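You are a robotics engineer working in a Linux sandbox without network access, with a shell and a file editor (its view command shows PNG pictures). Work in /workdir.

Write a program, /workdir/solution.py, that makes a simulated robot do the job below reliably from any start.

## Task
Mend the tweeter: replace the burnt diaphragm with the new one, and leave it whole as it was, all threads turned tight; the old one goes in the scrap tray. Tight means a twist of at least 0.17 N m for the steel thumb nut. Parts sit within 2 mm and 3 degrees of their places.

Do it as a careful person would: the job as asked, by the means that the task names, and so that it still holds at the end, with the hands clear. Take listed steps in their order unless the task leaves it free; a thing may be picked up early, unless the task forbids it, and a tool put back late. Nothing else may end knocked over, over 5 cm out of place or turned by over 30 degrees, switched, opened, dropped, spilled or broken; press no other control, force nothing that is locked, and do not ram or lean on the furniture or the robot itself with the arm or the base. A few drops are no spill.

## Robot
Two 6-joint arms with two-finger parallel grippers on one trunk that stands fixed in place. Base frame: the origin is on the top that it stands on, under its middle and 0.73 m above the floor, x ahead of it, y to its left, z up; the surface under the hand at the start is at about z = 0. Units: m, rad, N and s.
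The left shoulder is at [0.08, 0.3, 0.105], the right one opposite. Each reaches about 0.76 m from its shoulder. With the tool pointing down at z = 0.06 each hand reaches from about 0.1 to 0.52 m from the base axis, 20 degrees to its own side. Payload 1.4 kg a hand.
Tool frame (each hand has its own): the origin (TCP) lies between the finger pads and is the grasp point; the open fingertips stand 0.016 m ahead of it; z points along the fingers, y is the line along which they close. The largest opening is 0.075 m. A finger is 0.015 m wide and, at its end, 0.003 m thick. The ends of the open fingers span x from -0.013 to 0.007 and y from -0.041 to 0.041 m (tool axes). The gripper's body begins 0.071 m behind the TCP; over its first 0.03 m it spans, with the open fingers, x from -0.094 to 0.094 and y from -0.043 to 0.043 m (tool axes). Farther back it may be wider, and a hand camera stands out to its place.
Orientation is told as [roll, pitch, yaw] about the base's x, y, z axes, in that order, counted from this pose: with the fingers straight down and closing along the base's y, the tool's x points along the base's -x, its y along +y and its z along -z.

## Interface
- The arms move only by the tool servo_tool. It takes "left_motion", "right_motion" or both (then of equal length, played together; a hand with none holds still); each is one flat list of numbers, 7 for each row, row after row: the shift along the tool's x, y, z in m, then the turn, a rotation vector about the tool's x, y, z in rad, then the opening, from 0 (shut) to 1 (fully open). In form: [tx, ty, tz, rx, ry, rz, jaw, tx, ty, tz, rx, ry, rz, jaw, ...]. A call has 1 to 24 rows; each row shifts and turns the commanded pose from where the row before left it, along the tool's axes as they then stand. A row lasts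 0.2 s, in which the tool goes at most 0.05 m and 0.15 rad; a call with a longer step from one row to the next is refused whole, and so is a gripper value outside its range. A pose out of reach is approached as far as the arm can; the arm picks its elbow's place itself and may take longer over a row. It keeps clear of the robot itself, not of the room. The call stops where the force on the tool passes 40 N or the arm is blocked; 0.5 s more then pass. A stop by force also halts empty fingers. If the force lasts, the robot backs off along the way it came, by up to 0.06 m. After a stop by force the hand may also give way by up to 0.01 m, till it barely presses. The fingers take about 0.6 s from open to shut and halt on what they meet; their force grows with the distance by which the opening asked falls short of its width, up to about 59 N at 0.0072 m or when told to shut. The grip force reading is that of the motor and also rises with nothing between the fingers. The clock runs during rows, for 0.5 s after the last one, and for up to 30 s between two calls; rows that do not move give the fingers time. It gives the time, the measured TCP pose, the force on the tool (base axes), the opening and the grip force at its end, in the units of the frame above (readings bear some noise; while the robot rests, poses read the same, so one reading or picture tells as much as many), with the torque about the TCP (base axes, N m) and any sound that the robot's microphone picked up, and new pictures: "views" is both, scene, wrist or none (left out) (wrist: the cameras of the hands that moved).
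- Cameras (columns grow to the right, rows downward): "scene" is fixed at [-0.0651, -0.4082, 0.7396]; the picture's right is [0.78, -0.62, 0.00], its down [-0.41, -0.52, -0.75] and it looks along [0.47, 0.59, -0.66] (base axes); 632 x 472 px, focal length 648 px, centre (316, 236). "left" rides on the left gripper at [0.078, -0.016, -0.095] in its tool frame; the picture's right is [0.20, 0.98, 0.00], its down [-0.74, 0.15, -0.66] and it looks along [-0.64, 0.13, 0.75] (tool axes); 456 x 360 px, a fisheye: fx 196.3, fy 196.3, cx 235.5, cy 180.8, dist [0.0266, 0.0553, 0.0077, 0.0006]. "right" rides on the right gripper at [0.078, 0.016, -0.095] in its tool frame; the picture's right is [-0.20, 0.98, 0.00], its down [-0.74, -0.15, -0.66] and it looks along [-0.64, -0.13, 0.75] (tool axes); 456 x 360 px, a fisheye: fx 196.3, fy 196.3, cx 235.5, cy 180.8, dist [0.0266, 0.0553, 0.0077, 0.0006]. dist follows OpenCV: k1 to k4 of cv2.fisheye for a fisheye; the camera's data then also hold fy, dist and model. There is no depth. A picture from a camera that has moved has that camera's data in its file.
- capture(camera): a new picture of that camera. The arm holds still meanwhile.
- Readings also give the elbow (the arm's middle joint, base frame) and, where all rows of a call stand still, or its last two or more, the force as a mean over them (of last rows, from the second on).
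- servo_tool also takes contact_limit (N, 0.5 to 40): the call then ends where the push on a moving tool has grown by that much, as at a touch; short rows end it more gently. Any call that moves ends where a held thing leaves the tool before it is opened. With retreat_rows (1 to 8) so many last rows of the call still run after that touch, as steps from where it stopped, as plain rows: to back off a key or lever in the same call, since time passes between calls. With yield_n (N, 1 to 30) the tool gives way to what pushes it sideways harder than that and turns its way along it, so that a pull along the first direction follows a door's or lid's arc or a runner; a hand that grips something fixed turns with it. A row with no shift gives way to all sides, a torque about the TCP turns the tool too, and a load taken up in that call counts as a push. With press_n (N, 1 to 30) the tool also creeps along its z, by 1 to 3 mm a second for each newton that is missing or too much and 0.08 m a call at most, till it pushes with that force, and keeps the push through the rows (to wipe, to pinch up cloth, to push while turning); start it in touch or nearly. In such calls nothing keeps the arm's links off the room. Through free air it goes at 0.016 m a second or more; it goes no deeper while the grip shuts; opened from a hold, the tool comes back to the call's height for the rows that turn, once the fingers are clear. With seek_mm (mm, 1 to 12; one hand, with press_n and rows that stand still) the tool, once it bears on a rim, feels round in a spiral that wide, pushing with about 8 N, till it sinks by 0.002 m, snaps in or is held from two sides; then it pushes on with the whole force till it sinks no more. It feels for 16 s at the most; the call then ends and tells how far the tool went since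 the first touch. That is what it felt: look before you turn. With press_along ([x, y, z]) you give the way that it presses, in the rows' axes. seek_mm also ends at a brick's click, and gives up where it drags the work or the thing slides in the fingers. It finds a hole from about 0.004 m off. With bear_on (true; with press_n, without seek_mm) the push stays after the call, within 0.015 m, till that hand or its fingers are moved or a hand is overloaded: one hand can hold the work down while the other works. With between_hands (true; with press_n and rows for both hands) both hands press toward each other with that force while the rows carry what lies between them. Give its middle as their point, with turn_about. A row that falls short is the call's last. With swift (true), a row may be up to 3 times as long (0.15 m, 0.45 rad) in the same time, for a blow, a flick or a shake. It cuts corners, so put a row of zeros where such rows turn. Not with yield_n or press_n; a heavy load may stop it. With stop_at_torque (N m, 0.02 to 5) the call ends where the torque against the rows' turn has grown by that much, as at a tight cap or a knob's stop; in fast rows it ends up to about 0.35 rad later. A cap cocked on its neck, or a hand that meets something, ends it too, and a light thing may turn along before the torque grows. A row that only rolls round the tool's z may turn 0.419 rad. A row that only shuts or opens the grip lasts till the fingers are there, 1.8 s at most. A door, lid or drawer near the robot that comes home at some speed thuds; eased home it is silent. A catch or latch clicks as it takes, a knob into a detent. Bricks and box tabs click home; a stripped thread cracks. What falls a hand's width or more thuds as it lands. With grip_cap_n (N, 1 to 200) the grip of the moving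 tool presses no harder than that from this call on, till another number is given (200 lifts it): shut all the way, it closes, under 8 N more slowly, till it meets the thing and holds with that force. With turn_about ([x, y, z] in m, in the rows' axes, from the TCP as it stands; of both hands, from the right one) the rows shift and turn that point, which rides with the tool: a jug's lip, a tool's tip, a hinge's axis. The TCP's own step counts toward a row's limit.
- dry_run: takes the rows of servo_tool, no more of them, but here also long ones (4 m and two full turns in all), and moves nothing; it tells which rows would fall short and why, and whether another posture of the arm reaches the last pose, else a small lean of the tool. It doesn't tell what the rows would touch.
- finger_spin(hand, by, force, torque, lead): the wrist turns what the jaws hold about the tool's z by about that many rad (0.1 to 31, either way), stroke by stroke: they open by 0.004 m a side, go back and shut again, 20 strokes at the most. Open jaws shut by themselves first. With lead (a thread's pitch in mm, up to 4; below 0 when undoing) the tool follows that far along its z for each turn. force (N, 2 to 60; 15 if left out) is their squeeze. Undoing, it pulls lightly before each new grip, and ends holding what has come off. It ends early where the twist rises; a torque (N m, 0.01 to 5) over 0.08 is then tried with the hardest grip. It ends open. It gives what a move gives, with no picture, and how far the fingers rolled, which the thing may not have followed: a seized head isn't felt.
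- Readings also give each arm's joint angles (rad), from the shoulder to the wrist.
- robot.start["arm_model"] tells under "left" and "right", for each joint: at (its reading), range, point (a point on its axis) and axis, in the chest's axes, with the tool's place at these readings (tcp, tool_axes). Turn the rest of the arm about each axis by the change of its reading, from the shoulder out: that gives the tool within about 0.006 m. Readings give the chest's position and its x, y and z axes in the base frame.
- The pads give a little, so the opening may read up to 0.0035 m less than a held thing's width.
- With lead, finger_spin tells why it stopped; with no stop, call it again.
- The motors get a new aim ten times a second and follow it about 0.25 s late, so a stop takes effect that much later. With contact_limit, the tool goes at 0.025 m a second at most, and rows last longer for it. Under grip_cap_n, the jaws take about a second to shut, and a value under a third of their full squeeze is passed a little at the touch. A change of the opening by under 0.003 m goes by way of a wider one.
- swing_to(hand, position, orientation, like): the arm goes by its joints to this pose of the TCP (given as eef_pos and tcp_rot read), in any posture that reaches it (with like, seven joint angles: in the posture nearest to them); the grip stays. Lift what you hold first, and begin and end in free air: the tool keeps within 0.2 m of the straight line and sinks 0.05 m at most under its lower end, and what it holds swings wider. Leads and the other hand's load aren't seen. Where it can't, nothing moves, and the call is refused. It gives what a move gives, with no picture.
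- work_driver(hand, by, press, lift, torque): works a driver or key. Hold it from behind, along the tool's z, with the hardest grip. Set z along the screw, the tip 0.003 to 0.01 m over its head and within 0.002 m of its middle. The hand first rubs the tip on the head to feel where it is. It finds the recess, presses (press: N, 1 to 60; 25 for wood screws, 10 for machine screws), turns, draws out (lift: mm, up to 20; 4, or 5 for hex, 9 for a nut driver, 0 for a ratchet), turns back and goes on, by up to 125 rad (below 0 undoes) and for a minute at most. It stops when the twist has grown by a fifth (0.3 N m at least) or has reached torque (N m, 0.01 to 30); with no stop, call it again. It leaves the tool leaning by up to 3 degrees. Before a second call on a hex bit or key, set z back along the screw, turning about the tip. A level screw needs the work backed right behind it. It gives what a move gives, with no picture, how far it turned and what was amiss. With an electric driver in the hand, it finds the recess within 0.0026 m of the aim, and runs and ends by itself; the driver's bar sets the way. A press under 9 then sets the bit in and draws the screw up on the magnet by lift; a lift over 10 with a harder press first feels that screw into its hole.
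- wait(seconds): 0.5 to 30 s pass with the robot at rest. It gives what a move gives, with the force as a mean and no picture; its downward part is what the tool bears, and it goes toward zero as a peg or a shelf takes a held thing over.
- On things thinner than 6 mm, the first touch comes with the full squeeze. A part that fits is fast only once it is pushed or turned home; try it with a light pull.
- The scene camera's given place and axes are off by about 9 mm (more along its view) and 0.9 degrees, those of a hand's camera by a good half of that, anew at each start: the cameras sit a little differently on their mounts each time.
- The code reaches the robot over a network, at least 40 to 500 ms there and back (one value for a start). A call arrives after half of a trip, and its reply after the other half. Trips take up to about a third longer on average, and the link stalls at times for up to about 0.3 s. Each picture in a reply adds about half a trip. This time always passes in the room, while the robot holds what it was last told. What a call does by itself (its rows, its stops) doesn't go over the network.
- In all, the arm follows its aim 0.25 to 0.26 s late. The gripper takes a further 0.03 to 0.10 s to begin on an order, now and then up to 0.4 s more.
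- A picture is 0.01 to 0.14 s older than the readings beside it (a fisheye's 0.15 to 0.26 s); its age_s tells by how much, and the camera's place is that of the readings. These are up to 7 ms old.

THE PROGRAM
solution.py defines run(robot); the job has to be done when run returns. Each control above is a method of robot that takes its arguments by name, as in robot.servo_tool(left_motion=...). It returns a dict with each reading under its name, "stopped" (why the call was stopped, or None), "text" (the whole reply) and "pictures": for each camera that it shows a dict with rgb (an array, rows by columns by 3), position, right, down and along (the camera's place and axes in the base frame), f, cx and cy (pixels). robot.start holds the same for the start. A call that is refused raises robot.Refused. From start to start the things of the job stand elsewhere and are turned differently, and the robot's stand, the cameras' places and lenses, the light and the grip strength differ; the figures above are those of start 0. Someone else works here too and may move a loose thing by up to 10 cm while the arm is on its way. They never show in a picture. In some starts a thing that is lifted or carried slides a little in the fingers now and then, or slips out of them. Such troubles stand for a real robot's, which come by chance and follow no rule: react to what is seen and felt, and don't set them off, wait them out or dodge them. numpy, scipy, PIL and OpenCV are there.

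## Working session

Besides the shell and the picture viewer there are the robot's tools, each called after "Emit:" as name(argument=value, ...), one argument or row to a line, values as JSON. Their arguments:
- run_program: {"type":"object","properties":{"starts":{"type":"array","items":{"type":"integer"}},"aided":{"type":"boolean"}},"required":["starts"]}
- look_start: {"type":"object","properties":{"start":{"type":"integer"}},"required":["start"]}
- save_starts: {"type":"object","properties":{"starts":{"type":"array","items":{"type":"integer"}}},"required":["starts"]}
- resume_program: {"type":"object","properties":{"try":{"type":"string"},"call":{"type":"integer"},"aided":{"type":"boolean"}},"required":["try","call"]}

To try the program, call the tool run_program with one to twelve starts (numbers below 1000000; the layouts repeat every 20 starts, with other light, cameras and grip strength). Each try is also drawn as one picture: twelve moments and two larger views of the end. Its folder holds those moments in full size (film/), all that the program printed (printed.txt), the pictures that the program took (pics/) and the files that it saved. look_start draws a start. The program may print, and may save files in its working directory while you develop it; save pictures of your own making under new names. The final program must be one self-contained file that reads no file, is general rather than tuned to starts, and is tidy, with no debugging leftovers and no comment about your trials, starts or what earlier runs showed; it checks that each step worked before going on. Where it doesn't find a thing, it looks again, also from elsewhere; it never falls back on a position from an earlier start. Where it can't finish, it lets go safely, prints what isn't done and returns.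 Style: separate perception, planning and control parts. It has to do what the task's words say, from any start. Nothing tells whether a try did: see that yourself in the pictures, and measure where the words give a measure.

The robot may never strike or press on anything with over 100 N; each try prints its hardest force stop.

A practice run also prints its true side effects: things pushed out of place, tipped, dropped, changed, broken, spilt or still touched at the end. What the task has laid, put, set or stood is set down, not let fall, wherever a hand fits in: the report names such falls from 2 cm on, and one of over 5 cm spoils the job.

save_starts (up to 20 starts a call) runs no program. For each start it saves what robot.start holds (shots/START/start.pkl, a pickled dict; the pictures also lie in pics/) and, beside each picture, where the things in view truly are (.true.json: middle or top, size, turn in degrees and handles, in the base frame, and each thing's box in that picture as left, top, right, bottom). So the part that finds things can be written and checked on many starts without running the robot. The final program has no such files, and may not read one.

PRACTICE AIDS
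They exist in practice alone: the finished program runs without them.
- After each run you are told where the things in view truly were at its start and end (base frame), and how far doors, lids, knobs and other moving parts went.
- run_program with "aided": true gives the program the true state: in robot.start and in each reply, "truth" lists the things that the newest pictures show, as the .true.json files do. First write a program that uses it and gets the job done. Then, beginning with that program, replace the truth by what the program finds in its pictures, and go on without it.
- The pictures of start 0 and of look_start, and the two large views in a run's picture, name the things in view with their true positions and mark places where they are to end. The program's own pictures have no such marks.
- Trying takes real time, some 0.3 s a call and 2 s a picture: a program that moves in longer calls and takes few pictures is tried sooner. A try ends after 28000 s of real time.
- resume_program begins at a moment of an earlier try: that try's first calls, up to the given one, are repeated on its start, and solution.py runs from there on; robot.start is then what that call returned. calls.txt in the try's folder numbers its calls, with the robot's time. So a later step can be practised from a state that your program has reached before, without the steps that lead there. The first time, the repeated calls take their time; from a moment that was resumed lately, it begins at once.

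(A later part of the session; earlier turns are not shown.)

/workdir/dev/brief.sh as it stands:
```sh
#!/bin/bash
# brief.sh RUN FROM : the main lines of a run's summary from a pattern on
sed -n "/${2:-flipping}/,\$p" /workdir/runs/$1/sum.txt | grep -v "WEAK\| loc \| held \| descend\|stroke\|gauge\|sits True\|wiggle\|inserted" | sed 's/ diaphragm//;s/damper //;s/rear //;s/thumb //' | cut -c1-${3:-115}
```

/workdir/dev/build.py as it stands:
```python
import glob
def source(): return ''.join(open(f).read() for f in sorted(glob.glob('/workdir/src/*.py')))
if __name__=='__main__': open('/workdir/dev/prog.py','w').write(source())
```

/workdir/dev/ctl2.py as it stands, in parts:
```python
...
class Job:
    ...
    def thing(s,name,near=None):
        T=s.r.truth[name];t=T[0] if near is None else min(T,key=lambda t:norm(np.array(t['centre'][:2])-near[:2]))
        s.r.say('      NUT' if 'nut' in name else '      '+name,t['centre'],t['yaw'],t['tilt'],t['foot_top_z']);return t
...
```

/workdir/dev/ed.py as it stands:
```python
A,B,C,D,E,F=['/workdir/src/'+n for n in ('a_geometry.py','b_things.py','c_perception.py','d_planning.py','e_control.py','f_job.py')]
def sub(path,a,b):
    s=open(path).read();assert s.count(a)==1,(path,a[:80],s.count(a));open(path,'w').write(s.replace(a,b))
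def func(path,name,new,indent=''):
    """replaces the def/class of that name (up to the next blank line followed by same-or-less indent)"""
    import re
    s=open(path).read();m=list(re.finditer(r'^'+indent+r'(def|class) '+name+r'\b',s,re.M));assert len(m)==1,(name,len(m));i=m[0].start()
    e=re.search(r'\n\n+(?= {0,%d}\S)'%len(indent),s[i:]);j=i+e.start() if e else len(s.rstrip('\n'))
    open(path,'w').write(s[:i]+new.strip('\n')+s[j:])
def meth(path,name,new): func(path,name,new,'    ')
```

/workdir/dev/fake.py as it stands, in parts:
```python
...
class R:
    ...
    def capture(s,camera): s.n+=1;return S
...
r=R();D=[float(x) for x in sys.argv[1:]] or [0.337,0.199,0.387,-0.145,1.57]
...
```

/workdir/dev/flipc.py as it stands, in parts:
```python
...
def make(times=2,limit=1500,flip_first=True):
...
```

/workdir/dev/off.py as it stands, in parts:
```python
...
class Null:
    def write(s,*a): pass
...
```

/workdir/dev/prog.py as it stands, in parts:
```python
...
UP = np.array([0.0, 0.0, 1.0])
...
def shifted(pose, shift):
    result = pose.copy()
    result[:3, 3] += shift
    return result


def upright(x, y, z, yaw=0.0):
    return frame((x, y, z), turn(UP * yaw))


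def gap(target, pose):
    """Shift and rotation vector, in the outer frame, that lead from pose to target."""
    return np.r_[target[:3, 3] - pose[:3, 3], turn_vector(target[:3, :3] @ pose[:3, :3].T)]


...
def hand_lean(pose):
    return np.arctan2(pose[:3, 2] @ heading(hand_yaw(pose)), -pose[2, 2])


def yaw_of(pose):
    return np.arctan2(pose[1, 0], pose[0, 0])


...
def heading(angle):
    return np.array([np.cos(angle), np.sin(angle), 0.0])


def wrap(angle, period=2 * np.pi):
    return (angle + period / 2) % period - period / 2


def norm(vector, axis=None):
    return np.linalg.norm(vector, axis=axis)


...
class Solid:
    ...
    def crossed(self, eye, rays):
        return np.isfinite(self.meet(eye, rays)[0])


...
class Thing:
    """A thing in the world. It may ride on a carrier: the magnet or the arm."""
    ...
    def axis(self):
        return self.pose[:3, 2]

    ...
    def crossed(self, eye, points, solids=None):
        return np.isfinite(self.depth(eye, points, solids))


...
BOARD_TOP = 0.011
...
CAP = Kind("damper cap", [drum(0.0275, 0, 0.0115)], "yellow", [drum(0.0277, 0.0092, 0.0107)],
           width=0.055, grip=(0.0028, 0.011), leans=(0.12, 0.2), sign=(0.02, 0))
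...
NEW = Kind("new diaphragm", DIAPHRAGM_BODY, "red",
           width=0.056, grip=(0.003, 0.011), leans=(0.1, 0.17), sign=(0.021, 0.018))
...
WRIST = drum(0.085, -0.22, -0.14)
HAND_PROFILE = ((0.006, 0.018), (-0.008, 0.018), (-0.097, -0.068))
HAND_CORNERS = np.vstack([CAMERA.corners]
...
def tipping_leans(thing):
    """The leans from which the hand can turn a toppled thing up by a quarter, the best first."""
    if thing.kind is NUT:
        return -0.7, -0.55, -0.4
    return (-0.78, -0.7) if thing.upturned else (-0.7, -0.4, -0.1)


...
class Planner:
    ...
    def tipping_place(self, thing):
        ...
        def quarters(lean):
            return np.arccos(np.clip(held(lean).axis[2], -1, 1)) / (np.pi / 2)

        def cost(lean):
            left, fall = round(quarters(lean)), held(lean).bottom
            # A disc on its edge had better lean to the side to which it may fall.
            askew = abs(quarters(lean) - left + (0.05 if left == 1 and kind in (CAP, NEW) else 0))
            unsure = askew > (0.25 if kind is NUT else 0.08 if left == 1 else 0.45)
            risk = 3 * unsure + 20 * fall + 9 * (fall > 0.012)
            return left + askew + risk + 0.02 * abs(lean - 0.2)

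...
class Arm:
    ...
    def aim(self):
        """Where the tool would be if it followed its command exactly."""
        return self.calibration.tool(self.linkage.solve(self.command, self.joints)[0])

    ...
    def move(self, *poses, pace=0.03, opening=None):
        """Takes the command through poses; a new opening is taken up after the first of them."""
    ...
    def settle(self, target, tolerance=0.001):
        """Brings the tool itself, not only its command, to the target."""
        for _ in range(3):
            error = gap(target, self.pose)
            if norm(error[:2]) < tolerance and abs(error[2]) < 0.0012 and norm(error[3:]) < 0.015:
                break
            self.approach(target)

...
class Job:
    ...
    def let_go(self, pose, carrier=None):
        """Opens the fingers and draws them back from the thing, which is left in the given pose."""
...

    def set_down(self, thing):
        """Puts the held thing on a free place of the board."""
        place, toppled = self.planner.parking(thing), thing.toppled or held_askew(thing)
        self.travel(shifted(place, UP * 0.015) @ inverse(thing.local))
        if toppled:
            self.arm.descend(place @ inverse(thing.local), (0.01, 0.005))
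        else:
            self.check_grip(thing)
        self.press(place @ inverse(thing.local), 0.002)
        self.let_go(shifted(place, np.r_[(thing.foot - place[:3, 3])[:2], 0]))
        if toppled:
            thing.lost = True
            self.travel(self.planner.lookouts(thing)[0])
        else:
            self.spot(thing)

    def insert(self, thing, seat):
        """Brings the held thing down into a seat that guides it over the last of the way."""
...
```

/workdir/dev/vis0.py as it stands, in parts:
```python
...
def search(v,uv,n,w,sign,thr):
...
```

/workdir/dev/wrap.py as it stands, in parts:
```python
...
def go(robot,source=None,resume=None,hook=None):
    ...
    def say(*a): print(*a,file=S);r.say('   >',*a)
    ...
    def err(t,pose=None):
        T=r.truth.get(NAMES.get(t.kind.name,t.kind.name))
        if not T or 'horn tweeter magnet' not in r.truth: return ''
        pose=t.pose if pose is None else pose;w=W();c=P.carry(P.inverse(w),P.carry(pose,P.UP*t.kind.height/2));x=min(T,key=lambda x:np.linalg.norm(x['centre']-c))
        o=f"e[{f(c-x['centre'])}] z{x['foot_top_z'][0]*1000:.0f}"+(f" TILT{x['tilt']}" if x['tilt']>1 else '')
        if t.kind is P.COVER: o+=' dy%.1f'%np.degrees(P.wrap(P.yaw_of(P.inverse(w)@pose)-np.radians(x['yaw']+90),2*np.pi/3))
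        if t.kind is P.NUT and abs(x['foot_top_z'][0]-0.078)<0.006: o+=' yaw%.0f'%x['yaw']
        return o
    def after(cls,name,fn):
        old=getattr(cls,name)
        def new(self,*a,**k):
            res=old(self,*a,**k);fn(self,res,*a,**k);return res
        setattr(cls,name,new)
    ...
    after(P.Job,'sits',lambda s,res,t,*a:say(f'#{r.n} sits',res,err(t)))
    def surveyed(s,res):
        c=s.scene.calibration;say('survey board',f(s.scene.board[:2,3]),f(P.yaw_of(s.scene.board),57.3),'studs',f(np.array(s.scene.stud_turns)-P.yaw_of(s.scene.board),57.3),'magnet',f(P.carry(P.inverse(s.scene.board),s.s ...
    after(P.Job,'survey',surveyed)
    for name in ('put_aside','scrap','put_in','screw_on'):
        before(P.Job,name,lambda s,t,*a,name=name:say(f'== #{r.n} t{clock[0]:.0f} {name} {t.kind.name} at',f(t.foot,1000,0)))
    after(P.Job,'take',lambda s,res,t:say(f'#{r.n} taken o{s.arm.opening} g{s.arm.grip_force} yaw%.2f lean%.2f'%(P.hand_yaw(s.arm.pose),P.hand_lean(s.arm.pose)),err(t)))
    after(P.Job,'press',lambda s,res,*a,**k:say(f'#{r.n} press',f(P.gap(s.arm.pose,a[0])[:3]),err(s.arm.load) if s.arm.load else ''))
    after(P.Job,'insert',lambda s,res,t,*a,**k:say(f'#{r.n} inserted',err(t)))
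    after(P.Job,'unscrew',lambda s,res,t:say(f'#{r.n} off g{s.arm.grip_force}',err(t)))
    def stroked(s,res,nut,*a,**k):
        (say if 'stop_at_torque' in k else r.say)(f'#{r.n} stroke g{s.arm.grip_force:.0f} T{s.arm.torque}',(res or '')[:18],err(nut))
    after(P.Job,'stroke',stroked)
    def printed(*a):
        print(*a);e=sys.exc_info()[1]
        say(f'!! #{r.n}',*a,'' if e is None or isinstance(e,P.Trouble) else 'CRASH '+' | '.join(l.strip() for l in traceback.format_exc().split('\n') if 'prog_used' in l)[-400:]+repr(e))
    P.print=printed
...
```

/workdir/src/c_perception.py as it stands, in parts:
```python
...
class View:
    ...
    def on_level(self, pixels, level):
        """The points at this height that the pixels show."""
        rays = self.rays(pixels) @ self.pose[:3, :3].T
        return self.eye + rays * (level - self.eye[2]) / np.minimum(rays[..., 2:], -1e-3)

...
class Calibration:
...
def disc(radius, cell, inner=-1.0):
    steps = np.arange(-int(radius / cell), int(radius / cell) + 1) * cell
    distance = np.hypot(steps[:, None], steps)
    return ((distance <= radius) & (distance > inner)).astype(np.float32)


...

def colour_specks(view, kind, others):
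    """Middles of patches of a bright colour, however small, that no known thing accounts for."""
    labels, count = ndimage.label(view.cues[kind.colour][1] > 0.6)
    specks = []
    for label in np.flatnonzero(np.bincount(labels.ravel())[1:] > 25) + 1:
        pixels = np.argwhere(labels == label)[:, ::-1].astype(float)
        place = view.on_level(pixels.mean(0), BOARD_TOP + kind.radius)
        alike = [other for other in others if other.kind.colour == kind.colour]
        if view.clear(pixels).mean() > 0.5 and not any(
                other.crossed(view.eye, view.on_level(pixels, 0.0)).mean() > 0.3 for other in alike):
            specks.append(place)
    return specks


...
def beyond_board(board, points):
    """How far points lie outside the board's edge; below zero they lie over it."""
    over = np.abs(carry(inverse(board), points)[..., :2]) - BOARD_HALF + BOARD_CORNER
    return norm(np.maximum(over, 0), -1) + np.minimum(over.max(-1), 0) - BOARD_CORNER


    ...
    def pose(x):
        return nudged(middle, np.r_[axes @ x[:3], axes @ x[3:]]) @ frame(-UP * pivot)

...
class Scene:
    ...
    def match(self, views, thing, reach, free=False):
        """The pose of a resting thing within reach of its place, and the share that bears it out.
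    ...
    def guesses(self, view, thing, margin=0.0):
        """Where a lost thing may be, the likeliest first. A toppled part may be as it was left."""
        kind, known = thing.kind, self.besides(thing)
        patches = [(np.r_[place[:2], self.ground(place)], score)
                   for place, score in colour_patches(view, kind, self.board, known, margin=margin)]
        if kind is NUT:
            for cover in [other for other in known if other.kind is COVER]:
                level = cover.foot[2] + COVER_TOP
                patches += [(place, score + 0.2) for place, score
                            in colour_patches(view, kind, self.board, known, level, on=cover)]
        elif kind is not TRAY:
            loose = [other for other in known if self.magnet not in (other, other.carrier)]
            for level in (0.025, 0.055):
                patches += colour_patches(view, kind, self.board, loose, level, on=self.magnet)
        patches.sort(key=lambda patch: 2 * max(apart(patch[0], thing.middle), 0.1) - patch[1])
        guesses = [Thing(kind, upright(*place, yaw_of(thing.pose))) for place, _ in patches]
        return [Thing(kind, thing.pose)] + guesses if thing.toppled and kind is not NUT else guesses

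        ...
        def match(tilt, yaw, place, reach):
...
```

```bash
cd /workdir; cat > dev/t_lag.py <<'E'
import glob,re,sys,numpy as np,collections
R=collections.defaultdict(list)
for f in glob.glob('/workdir/runs/02[356]_start*/log.txt'):
    lag=None;what='';prev=None;g=0
    for l in open(f):
        m=re.match(r'#\d+ servo.* g(\S+) F',l)
        if m: g=float(m[1])
        m=re.match(r'\s+at .* lag (\S+) (\S+) (\S+)',l)
        if m and g<3: prev,lag=lag,float(m[3])
        if '== #' in l: what=' '.join(l.split()[4:7])
        m=re.search(r'taken .*lean(\S+)',l)
        if m: R[what.split(' ',1)[1]+(' back' if float(m[1])<-0.3 else '')+(' tilt' if 'TILT' in l and int(re.search(r'TILT(\d+)',l)[1])>8 else '')].append(lag)
for k,v in sorted(R.items()): print(k,len(v),np.percentile(v,[0,5,50,100]).round(1))
E
python3 dev/t_lag.py
```

```text
burnt diaphragm 23 [-6.1 -4.6 -1.5  3. ]
damper cap 51 [-6.6 -5.4 -1.   4.6]
damper cap back tilt 5 [-23.6 -22.9 -17.3   1.4]
damper cap tilt 7 [-1.5 -1.5 -0.1  2. ]
new diaphragm 30 [-8.2 -6.6 -1.4  2.1]
new diaphragm back tilt 2 [-1.7 -1.6 -0.9 -0.1]
new diaphragm tilt 4 [-2.8 -2.6 -0.6  1.8]
rear cover 58 [-7.5 -4.6 -0.5  4.4]
rear cover tilt 16 [-6.5 -6.4 -2.1  6.6]
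thumb nut 37 [-4.8 -3.4 -1.5  4. ]
```

```bash
cd /workdir; cat > dev/t_lag.py <<'E'
import glob,re,sys,numpy as np,collections
for f in sorted(glob.glob('/workdir/runs/0[12]*_start*/log.txt')):
    at='';what='';g=0;F=''
    for l in open(f):
        m=re.match(r'#\d+ servo.* g(\S+) (F.*\])',l)
        if m: g=float(m[1]);Fn=m[2]
        m=re.match(r'\s+at (.* lag \S+ \S+ \S+)',l)
        if m and g<3: at,F=m[1],Fn
        if '== #' in l: what=l.split()[5][:3]
        m=re.search(r'taken .*lean(\S+)',l)
        if m and float(m[1])<-0.6 and what!='thu' and 'TILT1' in l: print(f.split('/')[3][::1].replace('_start','.'),what,m[1],l.split()[4],'|',at,F)
E
python3 dev/t_lag.py | cut -c1-150
```

```text
019.80 new -0.70 g27.5 | 216.6 193.1 30.7 yaw -2.08 lag 1.0 -0.7 -1.0 F[1.5, 0.1, 1.5] T[-0.06, 0.02, -0.01]
019.80 dam -0.70 g28.5 | 218.1 187.1 29.7 yaw -2.09 lag 1.4 -0.9 2.6 F[0.1, -1.1, -0.2] T[-0.03, -0.01, -0.01]
019.81 dam -0.70 g33.0 | 447.0 273.1 33.0 yaw -1.51 lag 0.5 1.5 -2.2 F[0.9, -0.3, 0.2] T[0.02, 0.02, -0.02]
019.81 dam -0.71 g35.9 | 442.9 299.8 30.4 yaw -1.58 lag 1.5 1.8 -1.9 F[1.5, 0.1, 2.1] T[-0.29, 0.06, 0.08]
019.82 new -0.70 g14.3 | 293.6 194.1 30.6 yaw -2.06 lag -0.0 -5.8 0.3 F[-1.1, 0.2, -0.2] T[0.01, 0.0, 0.01]
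019.82 dam -0.70 g31.5 | 442.6 288.2 32.4 yaw -1.71 lag -0.1 -6.7 1.3 F[-2.7, 1.5, 0.9] T[0.03, -0.02, -0.02]
019.82 dam -0.70 g31.3 | 442.7 286.8 32.7 yaw -1.73 lag -2.4 -5.2 1.4 F[-0.1, 0.3, 0.4] T[-0.04, 0.0, -0.01]
019.82 dam -0.70 g24.8 | 384.6 316.5 32.5 yaw -1.31 lag -1.4 -7.0 0.6 F[-1.3, 0.7, 0.7] T[0.03, 0.0, 0.0]
019.82 dam -0.70 g20.3 | 443.2 287.4 33.1 yaw -1.77 lag -1.7 -6.6 1.9 F[-1.9, 1.5, -0.2] T[0.02, -0.05, -0.02]
019.82 dam -0.71 g31.1 | 383.0 319.2 31.9 yaw -1.27 lag -2.7 -6.4 3.1 F[-4.8, 1.7, -0.1] T[0.0, -0.06, -0.03]
019.82 dam -0.71 g26.2 | 384.7 318.6 31.5 yaw -1.32 lag -2.6 -6.7 2.7 F[-1.8, 0.7, 1.1] T[0.03, -0.04, -0.01]
026.132 dam -0.78 g21.0 | 444.3 301.4 36.6 yaw -1.57 lag -5.6 6.8 -23.6 F[1.9, -2.5, 11.6] T[-1.36, 0.52, 0.37]
026.133 new -0.70 g16.0 | 460.9 257.3 32.2 yaw -1.56 lag -0.4 1.7 -0.1 F[-0.3, 0.3, 0.2] T[0.02, 0.0, -0.02]
026.138 dam -0.79 g16.6 | 202.7 146.5 35.2 yaw -2.26 lag 1.0 1.3 -20.0 F[-4.4, 1.6, 15.0] T[-1.69, 0.75, -0.55]
026.138 dam -0.70 g26.8 | 164.6 76.3 28.6 yaw -2.00 lag 1.8 -2.7 1.4 F[0.0, 1.4, 0.2] T[0.01, -0.02, 0.04]
026.138 dam -0.79 g16.3 | 209.9 143.7 34.9 yaw -2.26 lag -1.4 2.9 -17.3 F[-5.0, 1.5, 16.0] T[-1.75, 0.77, -0.37]
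```

```bash
cd /workdir; cat > /tmp/e.py <<'E'
import sys; sys.path.insert(0,'/workdir/dev')
from ed import *
func(C,'colour_specks','''
def colour_specks(view, kind, board, others):
    """Places on the board where a little of a thing's colour shows, as when it stands on edge."""
    labels, specks = ndimage.label(view.cues[kind.colour][1] > 0.6)[0], []
    alike = [other for other in others if other.kind.colour == kind.colour]
    for label in np.flatnonzero(np.bincount(labels.ravel())[1:] > 25) + 1:
        pixels = np.argwhere(labels == label)[:, ::-1]
        points = view.on_level(pixels, BOARD_TOP + kind.radius)
        known = any(other.crossed(view.eye, points).mean() > 0.3 for other in alike)
        if beyond_board(board, points.mean(0)) < 0 and not known:
            specks.append(np.r_[points.mean(0)[:2], BOARD_TOP + kind.height])
    return specks
''')
sub(C,'''        guesses = [Thing(kind, upright(*place, yaw_of(thing.pose))) for place, _ in patches]
''','''        places = [place for place, _ in patches]
        if kind in (CAP, NEW) and not places:
            places = colour_specks(view, kind, self.board, known)
        guesses = [Thing(kind, upright(*place, yaw_of(thing.pose))) for place in places]
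''')
sub(D,"return (-0.78, -0.7) if thing.upturned else (-0.7, -0.4, -0.1)","return (-0.7, -0.6) if thing.upturned else (-0.7, -0.4, -0.1)")
sub(D,'''            # A disc on its edge had better lean to the side to which it may fall.
            askew = abs(quarters(lean) - left + (0.05 if left == 1 and kind in (CAP, NEW) else 0))
''','''            askew = abs(quarters(lean) - left)
''')
sub(B,"(-0.097, -0.068))","(-0.1, -0.064))")
sub(E,'''        """Brings the tool itself, not only its command, to the target."""
        for _ in range(3):
            error = gap(target, self.pose)
            if norm(error[:2]) < tolerance and abs(error[2]) < 0.0012 and norm(error[3:]) < 0.015:
                break
''','''        """Brings the tool itself, not only its command, to the target, unless it bears on something."""
        for _ in range(3):
            error = gap(target, self.pose)
            if norm(error[:2]) < tolerance and abs(error[2]) < 0.0012 and norm(error[3:]) < 0.015:
                break
            if self.pose[2, 3] > self.aim[2, 3] + 0.007:
                break
'''.replace('Brings the tool itself, not only its command, to the target, unless it bears on something','Brings the tool itself, not only its command, to the target, but does not force it'))
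sub(F,'''    def set_down(self, thing):''','''    def tip_over(self, disc):
        """Draws a disc that stands on its edge toward its underside, so it swings in the pads."""
        start, way = self.arm.aim, -heading(np.arctan2(disc.axis[1], disc.axis[0]))
        self.arm.move(*[shifted(start, disc.kind.radius * np.sin(angle) * way
                                - (disc.kind.radius * (1 - np.cos(angle)) + 0.005) * UP)
                        for angle in (0, 0.25, 0.5, 0.75)], pace=0.004)

    def set_down(self, thing):''')
sub(F,'''        self.let_go(shifted(place, np.r_[(thing.foot - place[:3, 3])[:2], 0]))
''','''        if thing.kind in (CAP, NEW) and abs(place[2, 2]) < 0.3:
            self.tip_over(thing)
        self.let_go(shifted(place, np.r_[(thing.foot - place[:3, 3])[:2], 0]))
''')
s=open('/workdir/dev/wrap.py').read()
if 'tip_over' not in s:
    s=s.replace("    after(P.Job,'insert',","    after(P.Job,'tip_over',lambda s,res,t:say(f'#{r.n} tipped g{s.arm.grip_force} lag',f(P.gap(s.arm.aim,s.arm.pose)[:3]),'lean %.2f'%P.hand_lean(s.arm.pose),(r.capture(camera='scene'),err(t))[1]))\n    after(P.Job,'insert',")
    open('/workdir/dev/wrap.py','w').write(s)
E
python3 /tmp/e.py; python3 dev/build.py; awk 'length>100 {print FILENAME":"FNR}' src/*.py; (cd /tmp && python3 /workdir/dev/fake.py | tail -2); cat > solution.py <<'E'
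import sys; sys.path.insert(0,'/workdir/dev'); import wrap,flips
def run(robot): wrap.go(robot,hook=flips.make(lambda st:['new','damper'],1500))
E
```

```text
The tweeter is mended.
356 679.1000000000166 10.693509817123413
```

Emit:
run_program(
  starts=[82,138],
  aided=true,
)

```text
start 82: the program ran to its end; ended at 1289 s after 795 calls; force stops 0; side effects: none; picture: runs/027_start82/film.png
truly, at the start (base frame, m): new diaphragm middle [0.379, 0.266, 0.02], turned -56.0 degrees; rear cover middle [0.367, 0.065, 0.069], turned -90.0 degrees; steel thumb nut middle [0.41, 0.065, 0.089], turned -90.0 degrees; steel thumb nut middle [0.346, 0.102, 0.089], turned -90.0 degrees; steel thumb nut middle [0.346, 0.028, 0.089], turned -90.0 degrees; scrap tray top [0.387, -0.145, 0.015], turned -90.0 degrees; scrap tray middle [0.387, -0.145, 0.023], turned -90.0 degrees; horn tweeter magnet middle [0.367, 0.065, 0.049], turned -90.0 degrees; repair board middle [0.357, 0.065, 0.006], turned -90.0 degrees; tweeter leaflet middle [0.636, 0.164, 0.133], turned -91.0 degrees; flight case left latch middle [0.488, -0.617, -0.015], turned to 0.0 degrees (shut 0.0, open 70.0); cable reeler crank middle [0.306, 0.68, 0.312], turned to 0.0 degrees (shut 0.0, open 360.0)
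truly, at the end (base frame, m): rear cover middle [0.367, 0.064, 0.069], turned -90.0 degrees; steel thumb nut middle [0.257, 0.019, 0.024], turned -135.0 degrees; steel thumb nut middle [0.297, -0.029, 0.024], turned -152.0 degrees; steel thumb nut middle [0.265, 0.13, 0.024], turned -144.0 degrees; burnt diaphragm middle [0.389, -0.147, 0.024], turned -106.0 degrees; scrap tray top [0.387, -0.145, 0.015], turned -90.0 degrees; horn tweeter magnet middle [0.367, 0.065, 0.049], turned -90.0 degrees; repair board middle [0.357, 0.065, 0.006], turned -90.0 degrees; scrap tray middle [0.387, -0.145, 0.023], turned -90.0 degrees; tweeter leaflet middle [0.636, 0.164, 0.133], turned -91.0 degrees; flight case left latch middle [0.488, -0.617, -0.015], turned to 0.0 degrees (shut 0.0, open 70.0)
truly, parts that move: flight case left latch turns from 0 (shut) to 70 (open) degrees: 0 at the start, 0 to 0 on the way, 0 at the end; cable reeler crank turns from 0 (shut) to 360 (open) degrees: 0 at the start, 0 to 0 on the way, 0 at the end

start 138: the program ran to its end; ended at 1017 s after 513 calls; force stops 0; side effects: none; picture: runs/027_start138/film.png
truly, at the start (base frame, m): new diaphragm middle [0.248, 0.304, 0.02], turned -129.0 degrees; rear cover middle [0.317, 0.065, 0.069], turned -90.0 degrees; steel thumb nut middle [0.36, 0.065, 0.089], turned -90.0 degrees; steel thumb nut middle [0.296, 0.102, 0.089], turned -90.0 degrees; steel thumb nut middle [0.296, 0.028, 0.089], turned -90.0 degrees; scrap tray top [0.337, -0.145, 0.015], turned -90.0 degrees; scrap tray middle [0.337, -0.145, 0.023], turned -90.0 degrees; horn tweeter magnet middle [0.317, 0.065, 0.049], turned -90.0 degrees; repair board middle [0.307, 0.065, 0.006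], turned -90.0 degrees; tweeter leaflet middle [0.596, 0.036, 0.133], turned -91.0 degrees; flight case left latch middle [0.438, -0.617, -0.015], turned to 0.0 degrees (shut 0.0, open 70.0)
truly, at the end (base frame, m): rear cover middle [0.317, 0.065, 0.069], turned -90.0 degrees; steel thumb nut middle [0.431, 0.11, 0.024], turned -93.0 degrees; steel thumb nut middle [0.207, 0.019, 0.024], turned -89.0 degrees; steel thumb nut middle [0.247, -0.031, 0.024], turned -64.0 degrees; burnt diaphragm middle [0.336, -0.145, 0.024], turned -120.0 degrees; scrap tray top [0.337, -0.145, 0.015], turned -90.0 degrees; horn tweeter magnet middle [0.317, 0.065, 0.049], turned -90.0 degrees; repair board middle [0.307, 0.065, 0.006], turned -90.0 degrees; scrap tray middle [0.337, -0.145, 0.023], turned -90.0 degrees; tweeter leaflet middle [0.596, 0.036, 0.133], turned -91.0 degrees; flight case left latch middle [0.438, -0.617, -0.015], turned to 0.0 degrees (shut 0.0, open 70.0)
truly, parts that move: flight case left latch turns from 0 (shut) to 70 (open) degrees: 0 at the start, 0 to 0 on the way, 0 at the end; cable reeler crank turns from 0 (shut) to 360 (open) degrees: 0 at the start, 0 to 0 on the way, 0 at the end
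```

```bash
cd /workdir; cp bak/solution_024.py solution.py; for s in 82 138; do echo "-- $s"; dev/brief.sh 027_start$s flipping 110 | grep -v "press\|^==" | head -40; done
```

```text
-- 82
@171 flipping new
#184 taken o0.0544 g12.4 yaw-1.80 lean-0.60 e[0.1 0.7 0.5] z20
#190 tipped g9.8 lag -12.4 -5.4 -9.7 lean 0.97 e[-1.5 -1.7 -3.0] z-2 TILT92
#200 ident new guess 265 197 40 0.93 axis -0.83 -0.55 -0.04 e[0.5 0.8 -0.8] z-1 TILT90
#212 taken o0.0538 g15.2 yaw0.59 lean-0.41 e[0.7 0.8 0.1] z8 TILT90
@220 FLIPPED new 180
#226 ident new guess 337 211 11 0.96 axis -0.00 -0.00 -1.00 e[-0.4 0.2 0.1] z11 TILT180
#237 taken o0.0551 g20.3 yaw-0.23 lean0.19 e[0.3 0.2 -0.1] z20 TILT179
#249 ident new guess 298 186 29 0.98 axis -0.00 -0.00 -1.00 e[-0.0 0.2 -0.0] z11 TILT180
#262 taken o0.0552 g19.9 yaw0.82 lean-0.61 e[0.5 -0.2 1.1] z22 TILT180
#267 tipped g20.1 lag -13.4 -6.2 -11.7 lean 0.99 e[-2.6 -2.2 -1.8] z1 TILT90
#276 ident new guess 265 198 40 0.94 axis 0.84 0.54 0.01 e[-0.3 0.4 -1.5] z3 TILT90
#287 taken o0.0548 g14.6 yaw0.58 lean-0.41 e[-0.7 0.2 -1.0] z12 TILT90
#299 ident new guess 337 209 11 1.00 axis 0.00 0.00 1.00 e[0.5 0.2 -0.3] z11
#310 taken o0.055 g15.7 yaw-0.23 lean0.09 e[0.3 -0.5 -0.9] z20
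@324 flipping cap
#336 taken o0.0559 g31.3 yaw1.62 lean-0.60 e[0.3 0.6 -0.3] z18
#342 tipped g31.2 lag -12.8 -7.7 -12.2 lean 1.00 e[-2.1 -0.7 -1.1] z6 TILT90
#352 ident cap guess 267 200 39 0.96 axis -0.83 -0.55 -0.02 e[0.1 0.1 -1.2] z7 TILT90
#363 taken o0.056 g31.0 yaw0.58 lean-0.41 e[-0.2 -0.4 0.2] z18 TILT90
@371 FLIPPED cap 180
#377 ident cap guess 358 209 11 1.00 axis 0.00 -0.00 -1.00 e[0.2 -0.4 -0.1] z11 TILT180
#388 taken o0.055 g26.1 yaw-0.24 lean0.19 e[0.6 0.3 0.1] z20 TILT180
#400 ident cap guess 452 291 24 0.85 axis -0.10 -0.01 -1.00 e[0.6 0.5 3.6] z11 TILT180
#413 taken o0.0557 g30.6 yaw-1.73 lean-0.70 e[0.3 -0.4 3.1] z18 TILT179
#419 tipped g30.5 lag -12.8 -6.6 -12.6 lean 0.95 e[-4.2 -2.7 -1.2] z9 TILT88
#428 ident cap guess 249 200 38 1.00 axis 0.00 0.00 -1.00 e[-0.3 0.4 -0.1] z11 TILT180
#439 taken o0.0554 g35.4 yaw-0.75 lean0.20 e[0.6 0.5 0.4] z21 TILT179
#451 ident cap guess 453 292 24 0.97 axis -0.05 -0.02 -1.00 e[-0.3 0.7 3.0] z11 TILT180
#466 taken o0.056 g30.9 yaw-1.91 lean-0.70 e[-0.0 -0.9 2.6] z24 TILT180
#472 tipped g31.7 lag -13.2 -6.6 -13.2 lean 0.94 e[-4.2 -2.1 -1.5] z5 TILT87
#481 ident cap guess 268 200 38 1.00 axis 0.00 0.00 -1.00 e[0.0 -0.4 -0.1] z11 TILT180
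#492 taken o0.0558 g31.6 yaw-0.22 lean0.19 e[0.9 1.0 -0.6] z21 TILT179
#504 ident cap guess 455 292 24 0.96 axis -0.05 -0.02 -1.00 e[0.4 0.5 3.1] z11 TILT180
#518 taken o0.0561 g31.5 yaw-1.91 lean-0.70 e[0.9 -2.7 1.9] z23 TILT180
#524 tipped g31.5 lag -13.5 -8.8 -14.5 lean 0.95 e[-3.5 -1.8 -0.2] z6 TILT88
#533 ident cap guess 269 201 38 1.00 axis 0.00 -0.00 -1.00 e[-0.0 0.1 -0.1] z11 TILT180
#547 taken o0.0556 g31.1 yaw-0.22 lean0.20 e[0.7 0.7 -1.2] z25 TILT180
#559 ident cap guess 453 292 24 0.96 axis -0.05 -0.02 -1.00 e[0.6 0.3 3.1] z11 TILT180
#572 taken o0.0558 g30.9 yaw-1.89 lean-0.70 e[-0.0 0.0 1.9] z23 TILT180
-- 138
@171 flipping new
#182 taken o0.0551 g15.0 yaw-1.75 lean-0.70 e[0.5 -1.0 -0.2] z22
#188 tipped g15.0 lag -10.6 -6.4 -10.9 lean 0.91 e[-1.5 -0.1 -2.9] z2 TILT95
#198 ident new guess 223 172 39 0.93 axis -0.94 -0.35 -0.01 e[0.0 -0.3 -0.3] z-2 TILT90
#209 taken o0.0536 g11.4 yaw0.35 lean-0.11 e[5.6 2.3 -0.6] z9 TILT90
@217 FLIPPED new 180
#223 ident new guess 231 174 11 0.97 axis -0.21 0.02 -0.98 e[-0.5 -0.5 2.4] z11 TILT180
#237 taken o0.0548 g15.2 yaw-2.42 lean-0.60 e[-1.0 0.3 1.8] z24 TILT180
#243 tipped g15.2 lag -10.9 -7.2 -12.0 lean 0.97 e[-2.6 -3.6 -1.8] z2 TILT88
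#252 ident new guess 222 193 39 0.81 NONE e[-26.4 -27.8 19.0] z11 TILT180
#256 ident new guess 255 225 11 0.92 axis 0.00 0.00 -1.00 e[-0.7 -0.4 0.0] z11 TILT180
#268 taken o0.055 g15.8 yaw-2.27 lean-0.61 e[-0.8 -0.5 0.1] z22 TILT180
#274 tipped g16.1 lag -10.5 -6.2 -12.4 lean 0.97 e[-2.4 -1.4 -1.3] z1 TILT91
#283 ident new guess 223 172 40 0.94 axis 0.94 0.35 0.02 e[-0.5 0.1 -0.9] z5 TILT90
#294 taken o0.0537 g10.9 yaw0.35 lean-0.11 e[-1.0 0.1 -0.1] z14 TILT90
#306 ident new guess 232 178 11 0.91 axis 0.00 0.00 1.00 e[-0.1 -0.5 -0.3] z11
#317 taken o0.0535 g11.2 yaw0.34 lean0.10 e[-0.3 -0.3 -0.2] z21
@331 flipping cap
#344 taken o0.0545 g21.4 yaw-0.70 lean0.19 e[0.2 0.4 -1.2] z23
#357 ident cap guess 219 178 24 1.00 axis 0.00 0.00 1.00 e[0.1 -0.2 -0.1] z11
#369 taken o0.0545 g21.4 yaw-2.26 lean-0.71 e[0.6 -0.6 -0.6] z23
#374 tipped g21.6 lag -0.9 7.5 -10.7 lean 0.92 e[2.8 2.3 -3.2] z11 TILT93
#384 ident cap guess 204 167 39 0.93 axis 0.16 0.99 -0.01 e[-0.5 -0.6 -0.1] z11 TILT90
#396 taken o0.0545 g22.3 yaw-1.72 lean-0.41 e[-0.3 -0.2 0.7] z23 TILT90
@404 FLIPPED cap 180
#410 ident cap guess 204 158 11 1.00 axis -0.00 0.00 -1.00 e[-0.5 -0.6 -0.2] z11 TILT180
#422 taken o0.0548 g21.5 yaw-2.27 lean-0.70 e[-1.8 -1.0 -0.5] z23 TILT179
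#427 tipped g21.8 lag -0.4 8.0 -11.8 lean 0.92 e[1.6 2.7 -2.0] z1 TILT87
#436 ident cap guess 204 166 39 0.97 axis -0.17 -0.99 0.01 e[-0.2 0.0 0.3] z2 TILT90
#447 taken o0.0548 g21.6 yaw-1.74 lean-0.40 e[-0.8 -0.5 1.2] z12 TILT90
#459 ident cap guess 203 156 11 1.00 axis 0.00 0.00 1.00 e[-0.7 0.2 -0.1] z11
#472 taken o0.0546 g20.5 yaw-0.70 lean0.12 e[-0.4 0.4 -0.3] z24
#498 taken o0.0294 g44.1 yaw-0.17 lean0.23 e[-0.7 -1.0 0.4] z15 dy0.3
ENOUGH
END #513 t1016 cpu38
```

```bash
cd /workdir; wc -l src/*.py; grep -n "tip_over" -r src dev/*.py | grep -v prog.py
```

```text
   175 src/a_geometry.py
   212 src/b_things.py
   867 src/c_perception.py
   412 src/d_planning.py
   129 src/e_control.py
   506 src/f_job.py
  2301 total
src/f_job.py:198:    def tip_over(self, disc):
src/f_job.py:215:            self.tip_over(thing)
dev/wrap.py:68:    after(P.Job,'tip_over',lambda s,res,t:say(f'#{r.n} tipped g{s.arm.grip_force} lag',f(P.gap(s.arm.aim,s.arm.pose)[:3]),'lean %.2f'%P.hand_lean(s.arm.pose),(r.capture(camera='scene'),err(t))[1]))
```

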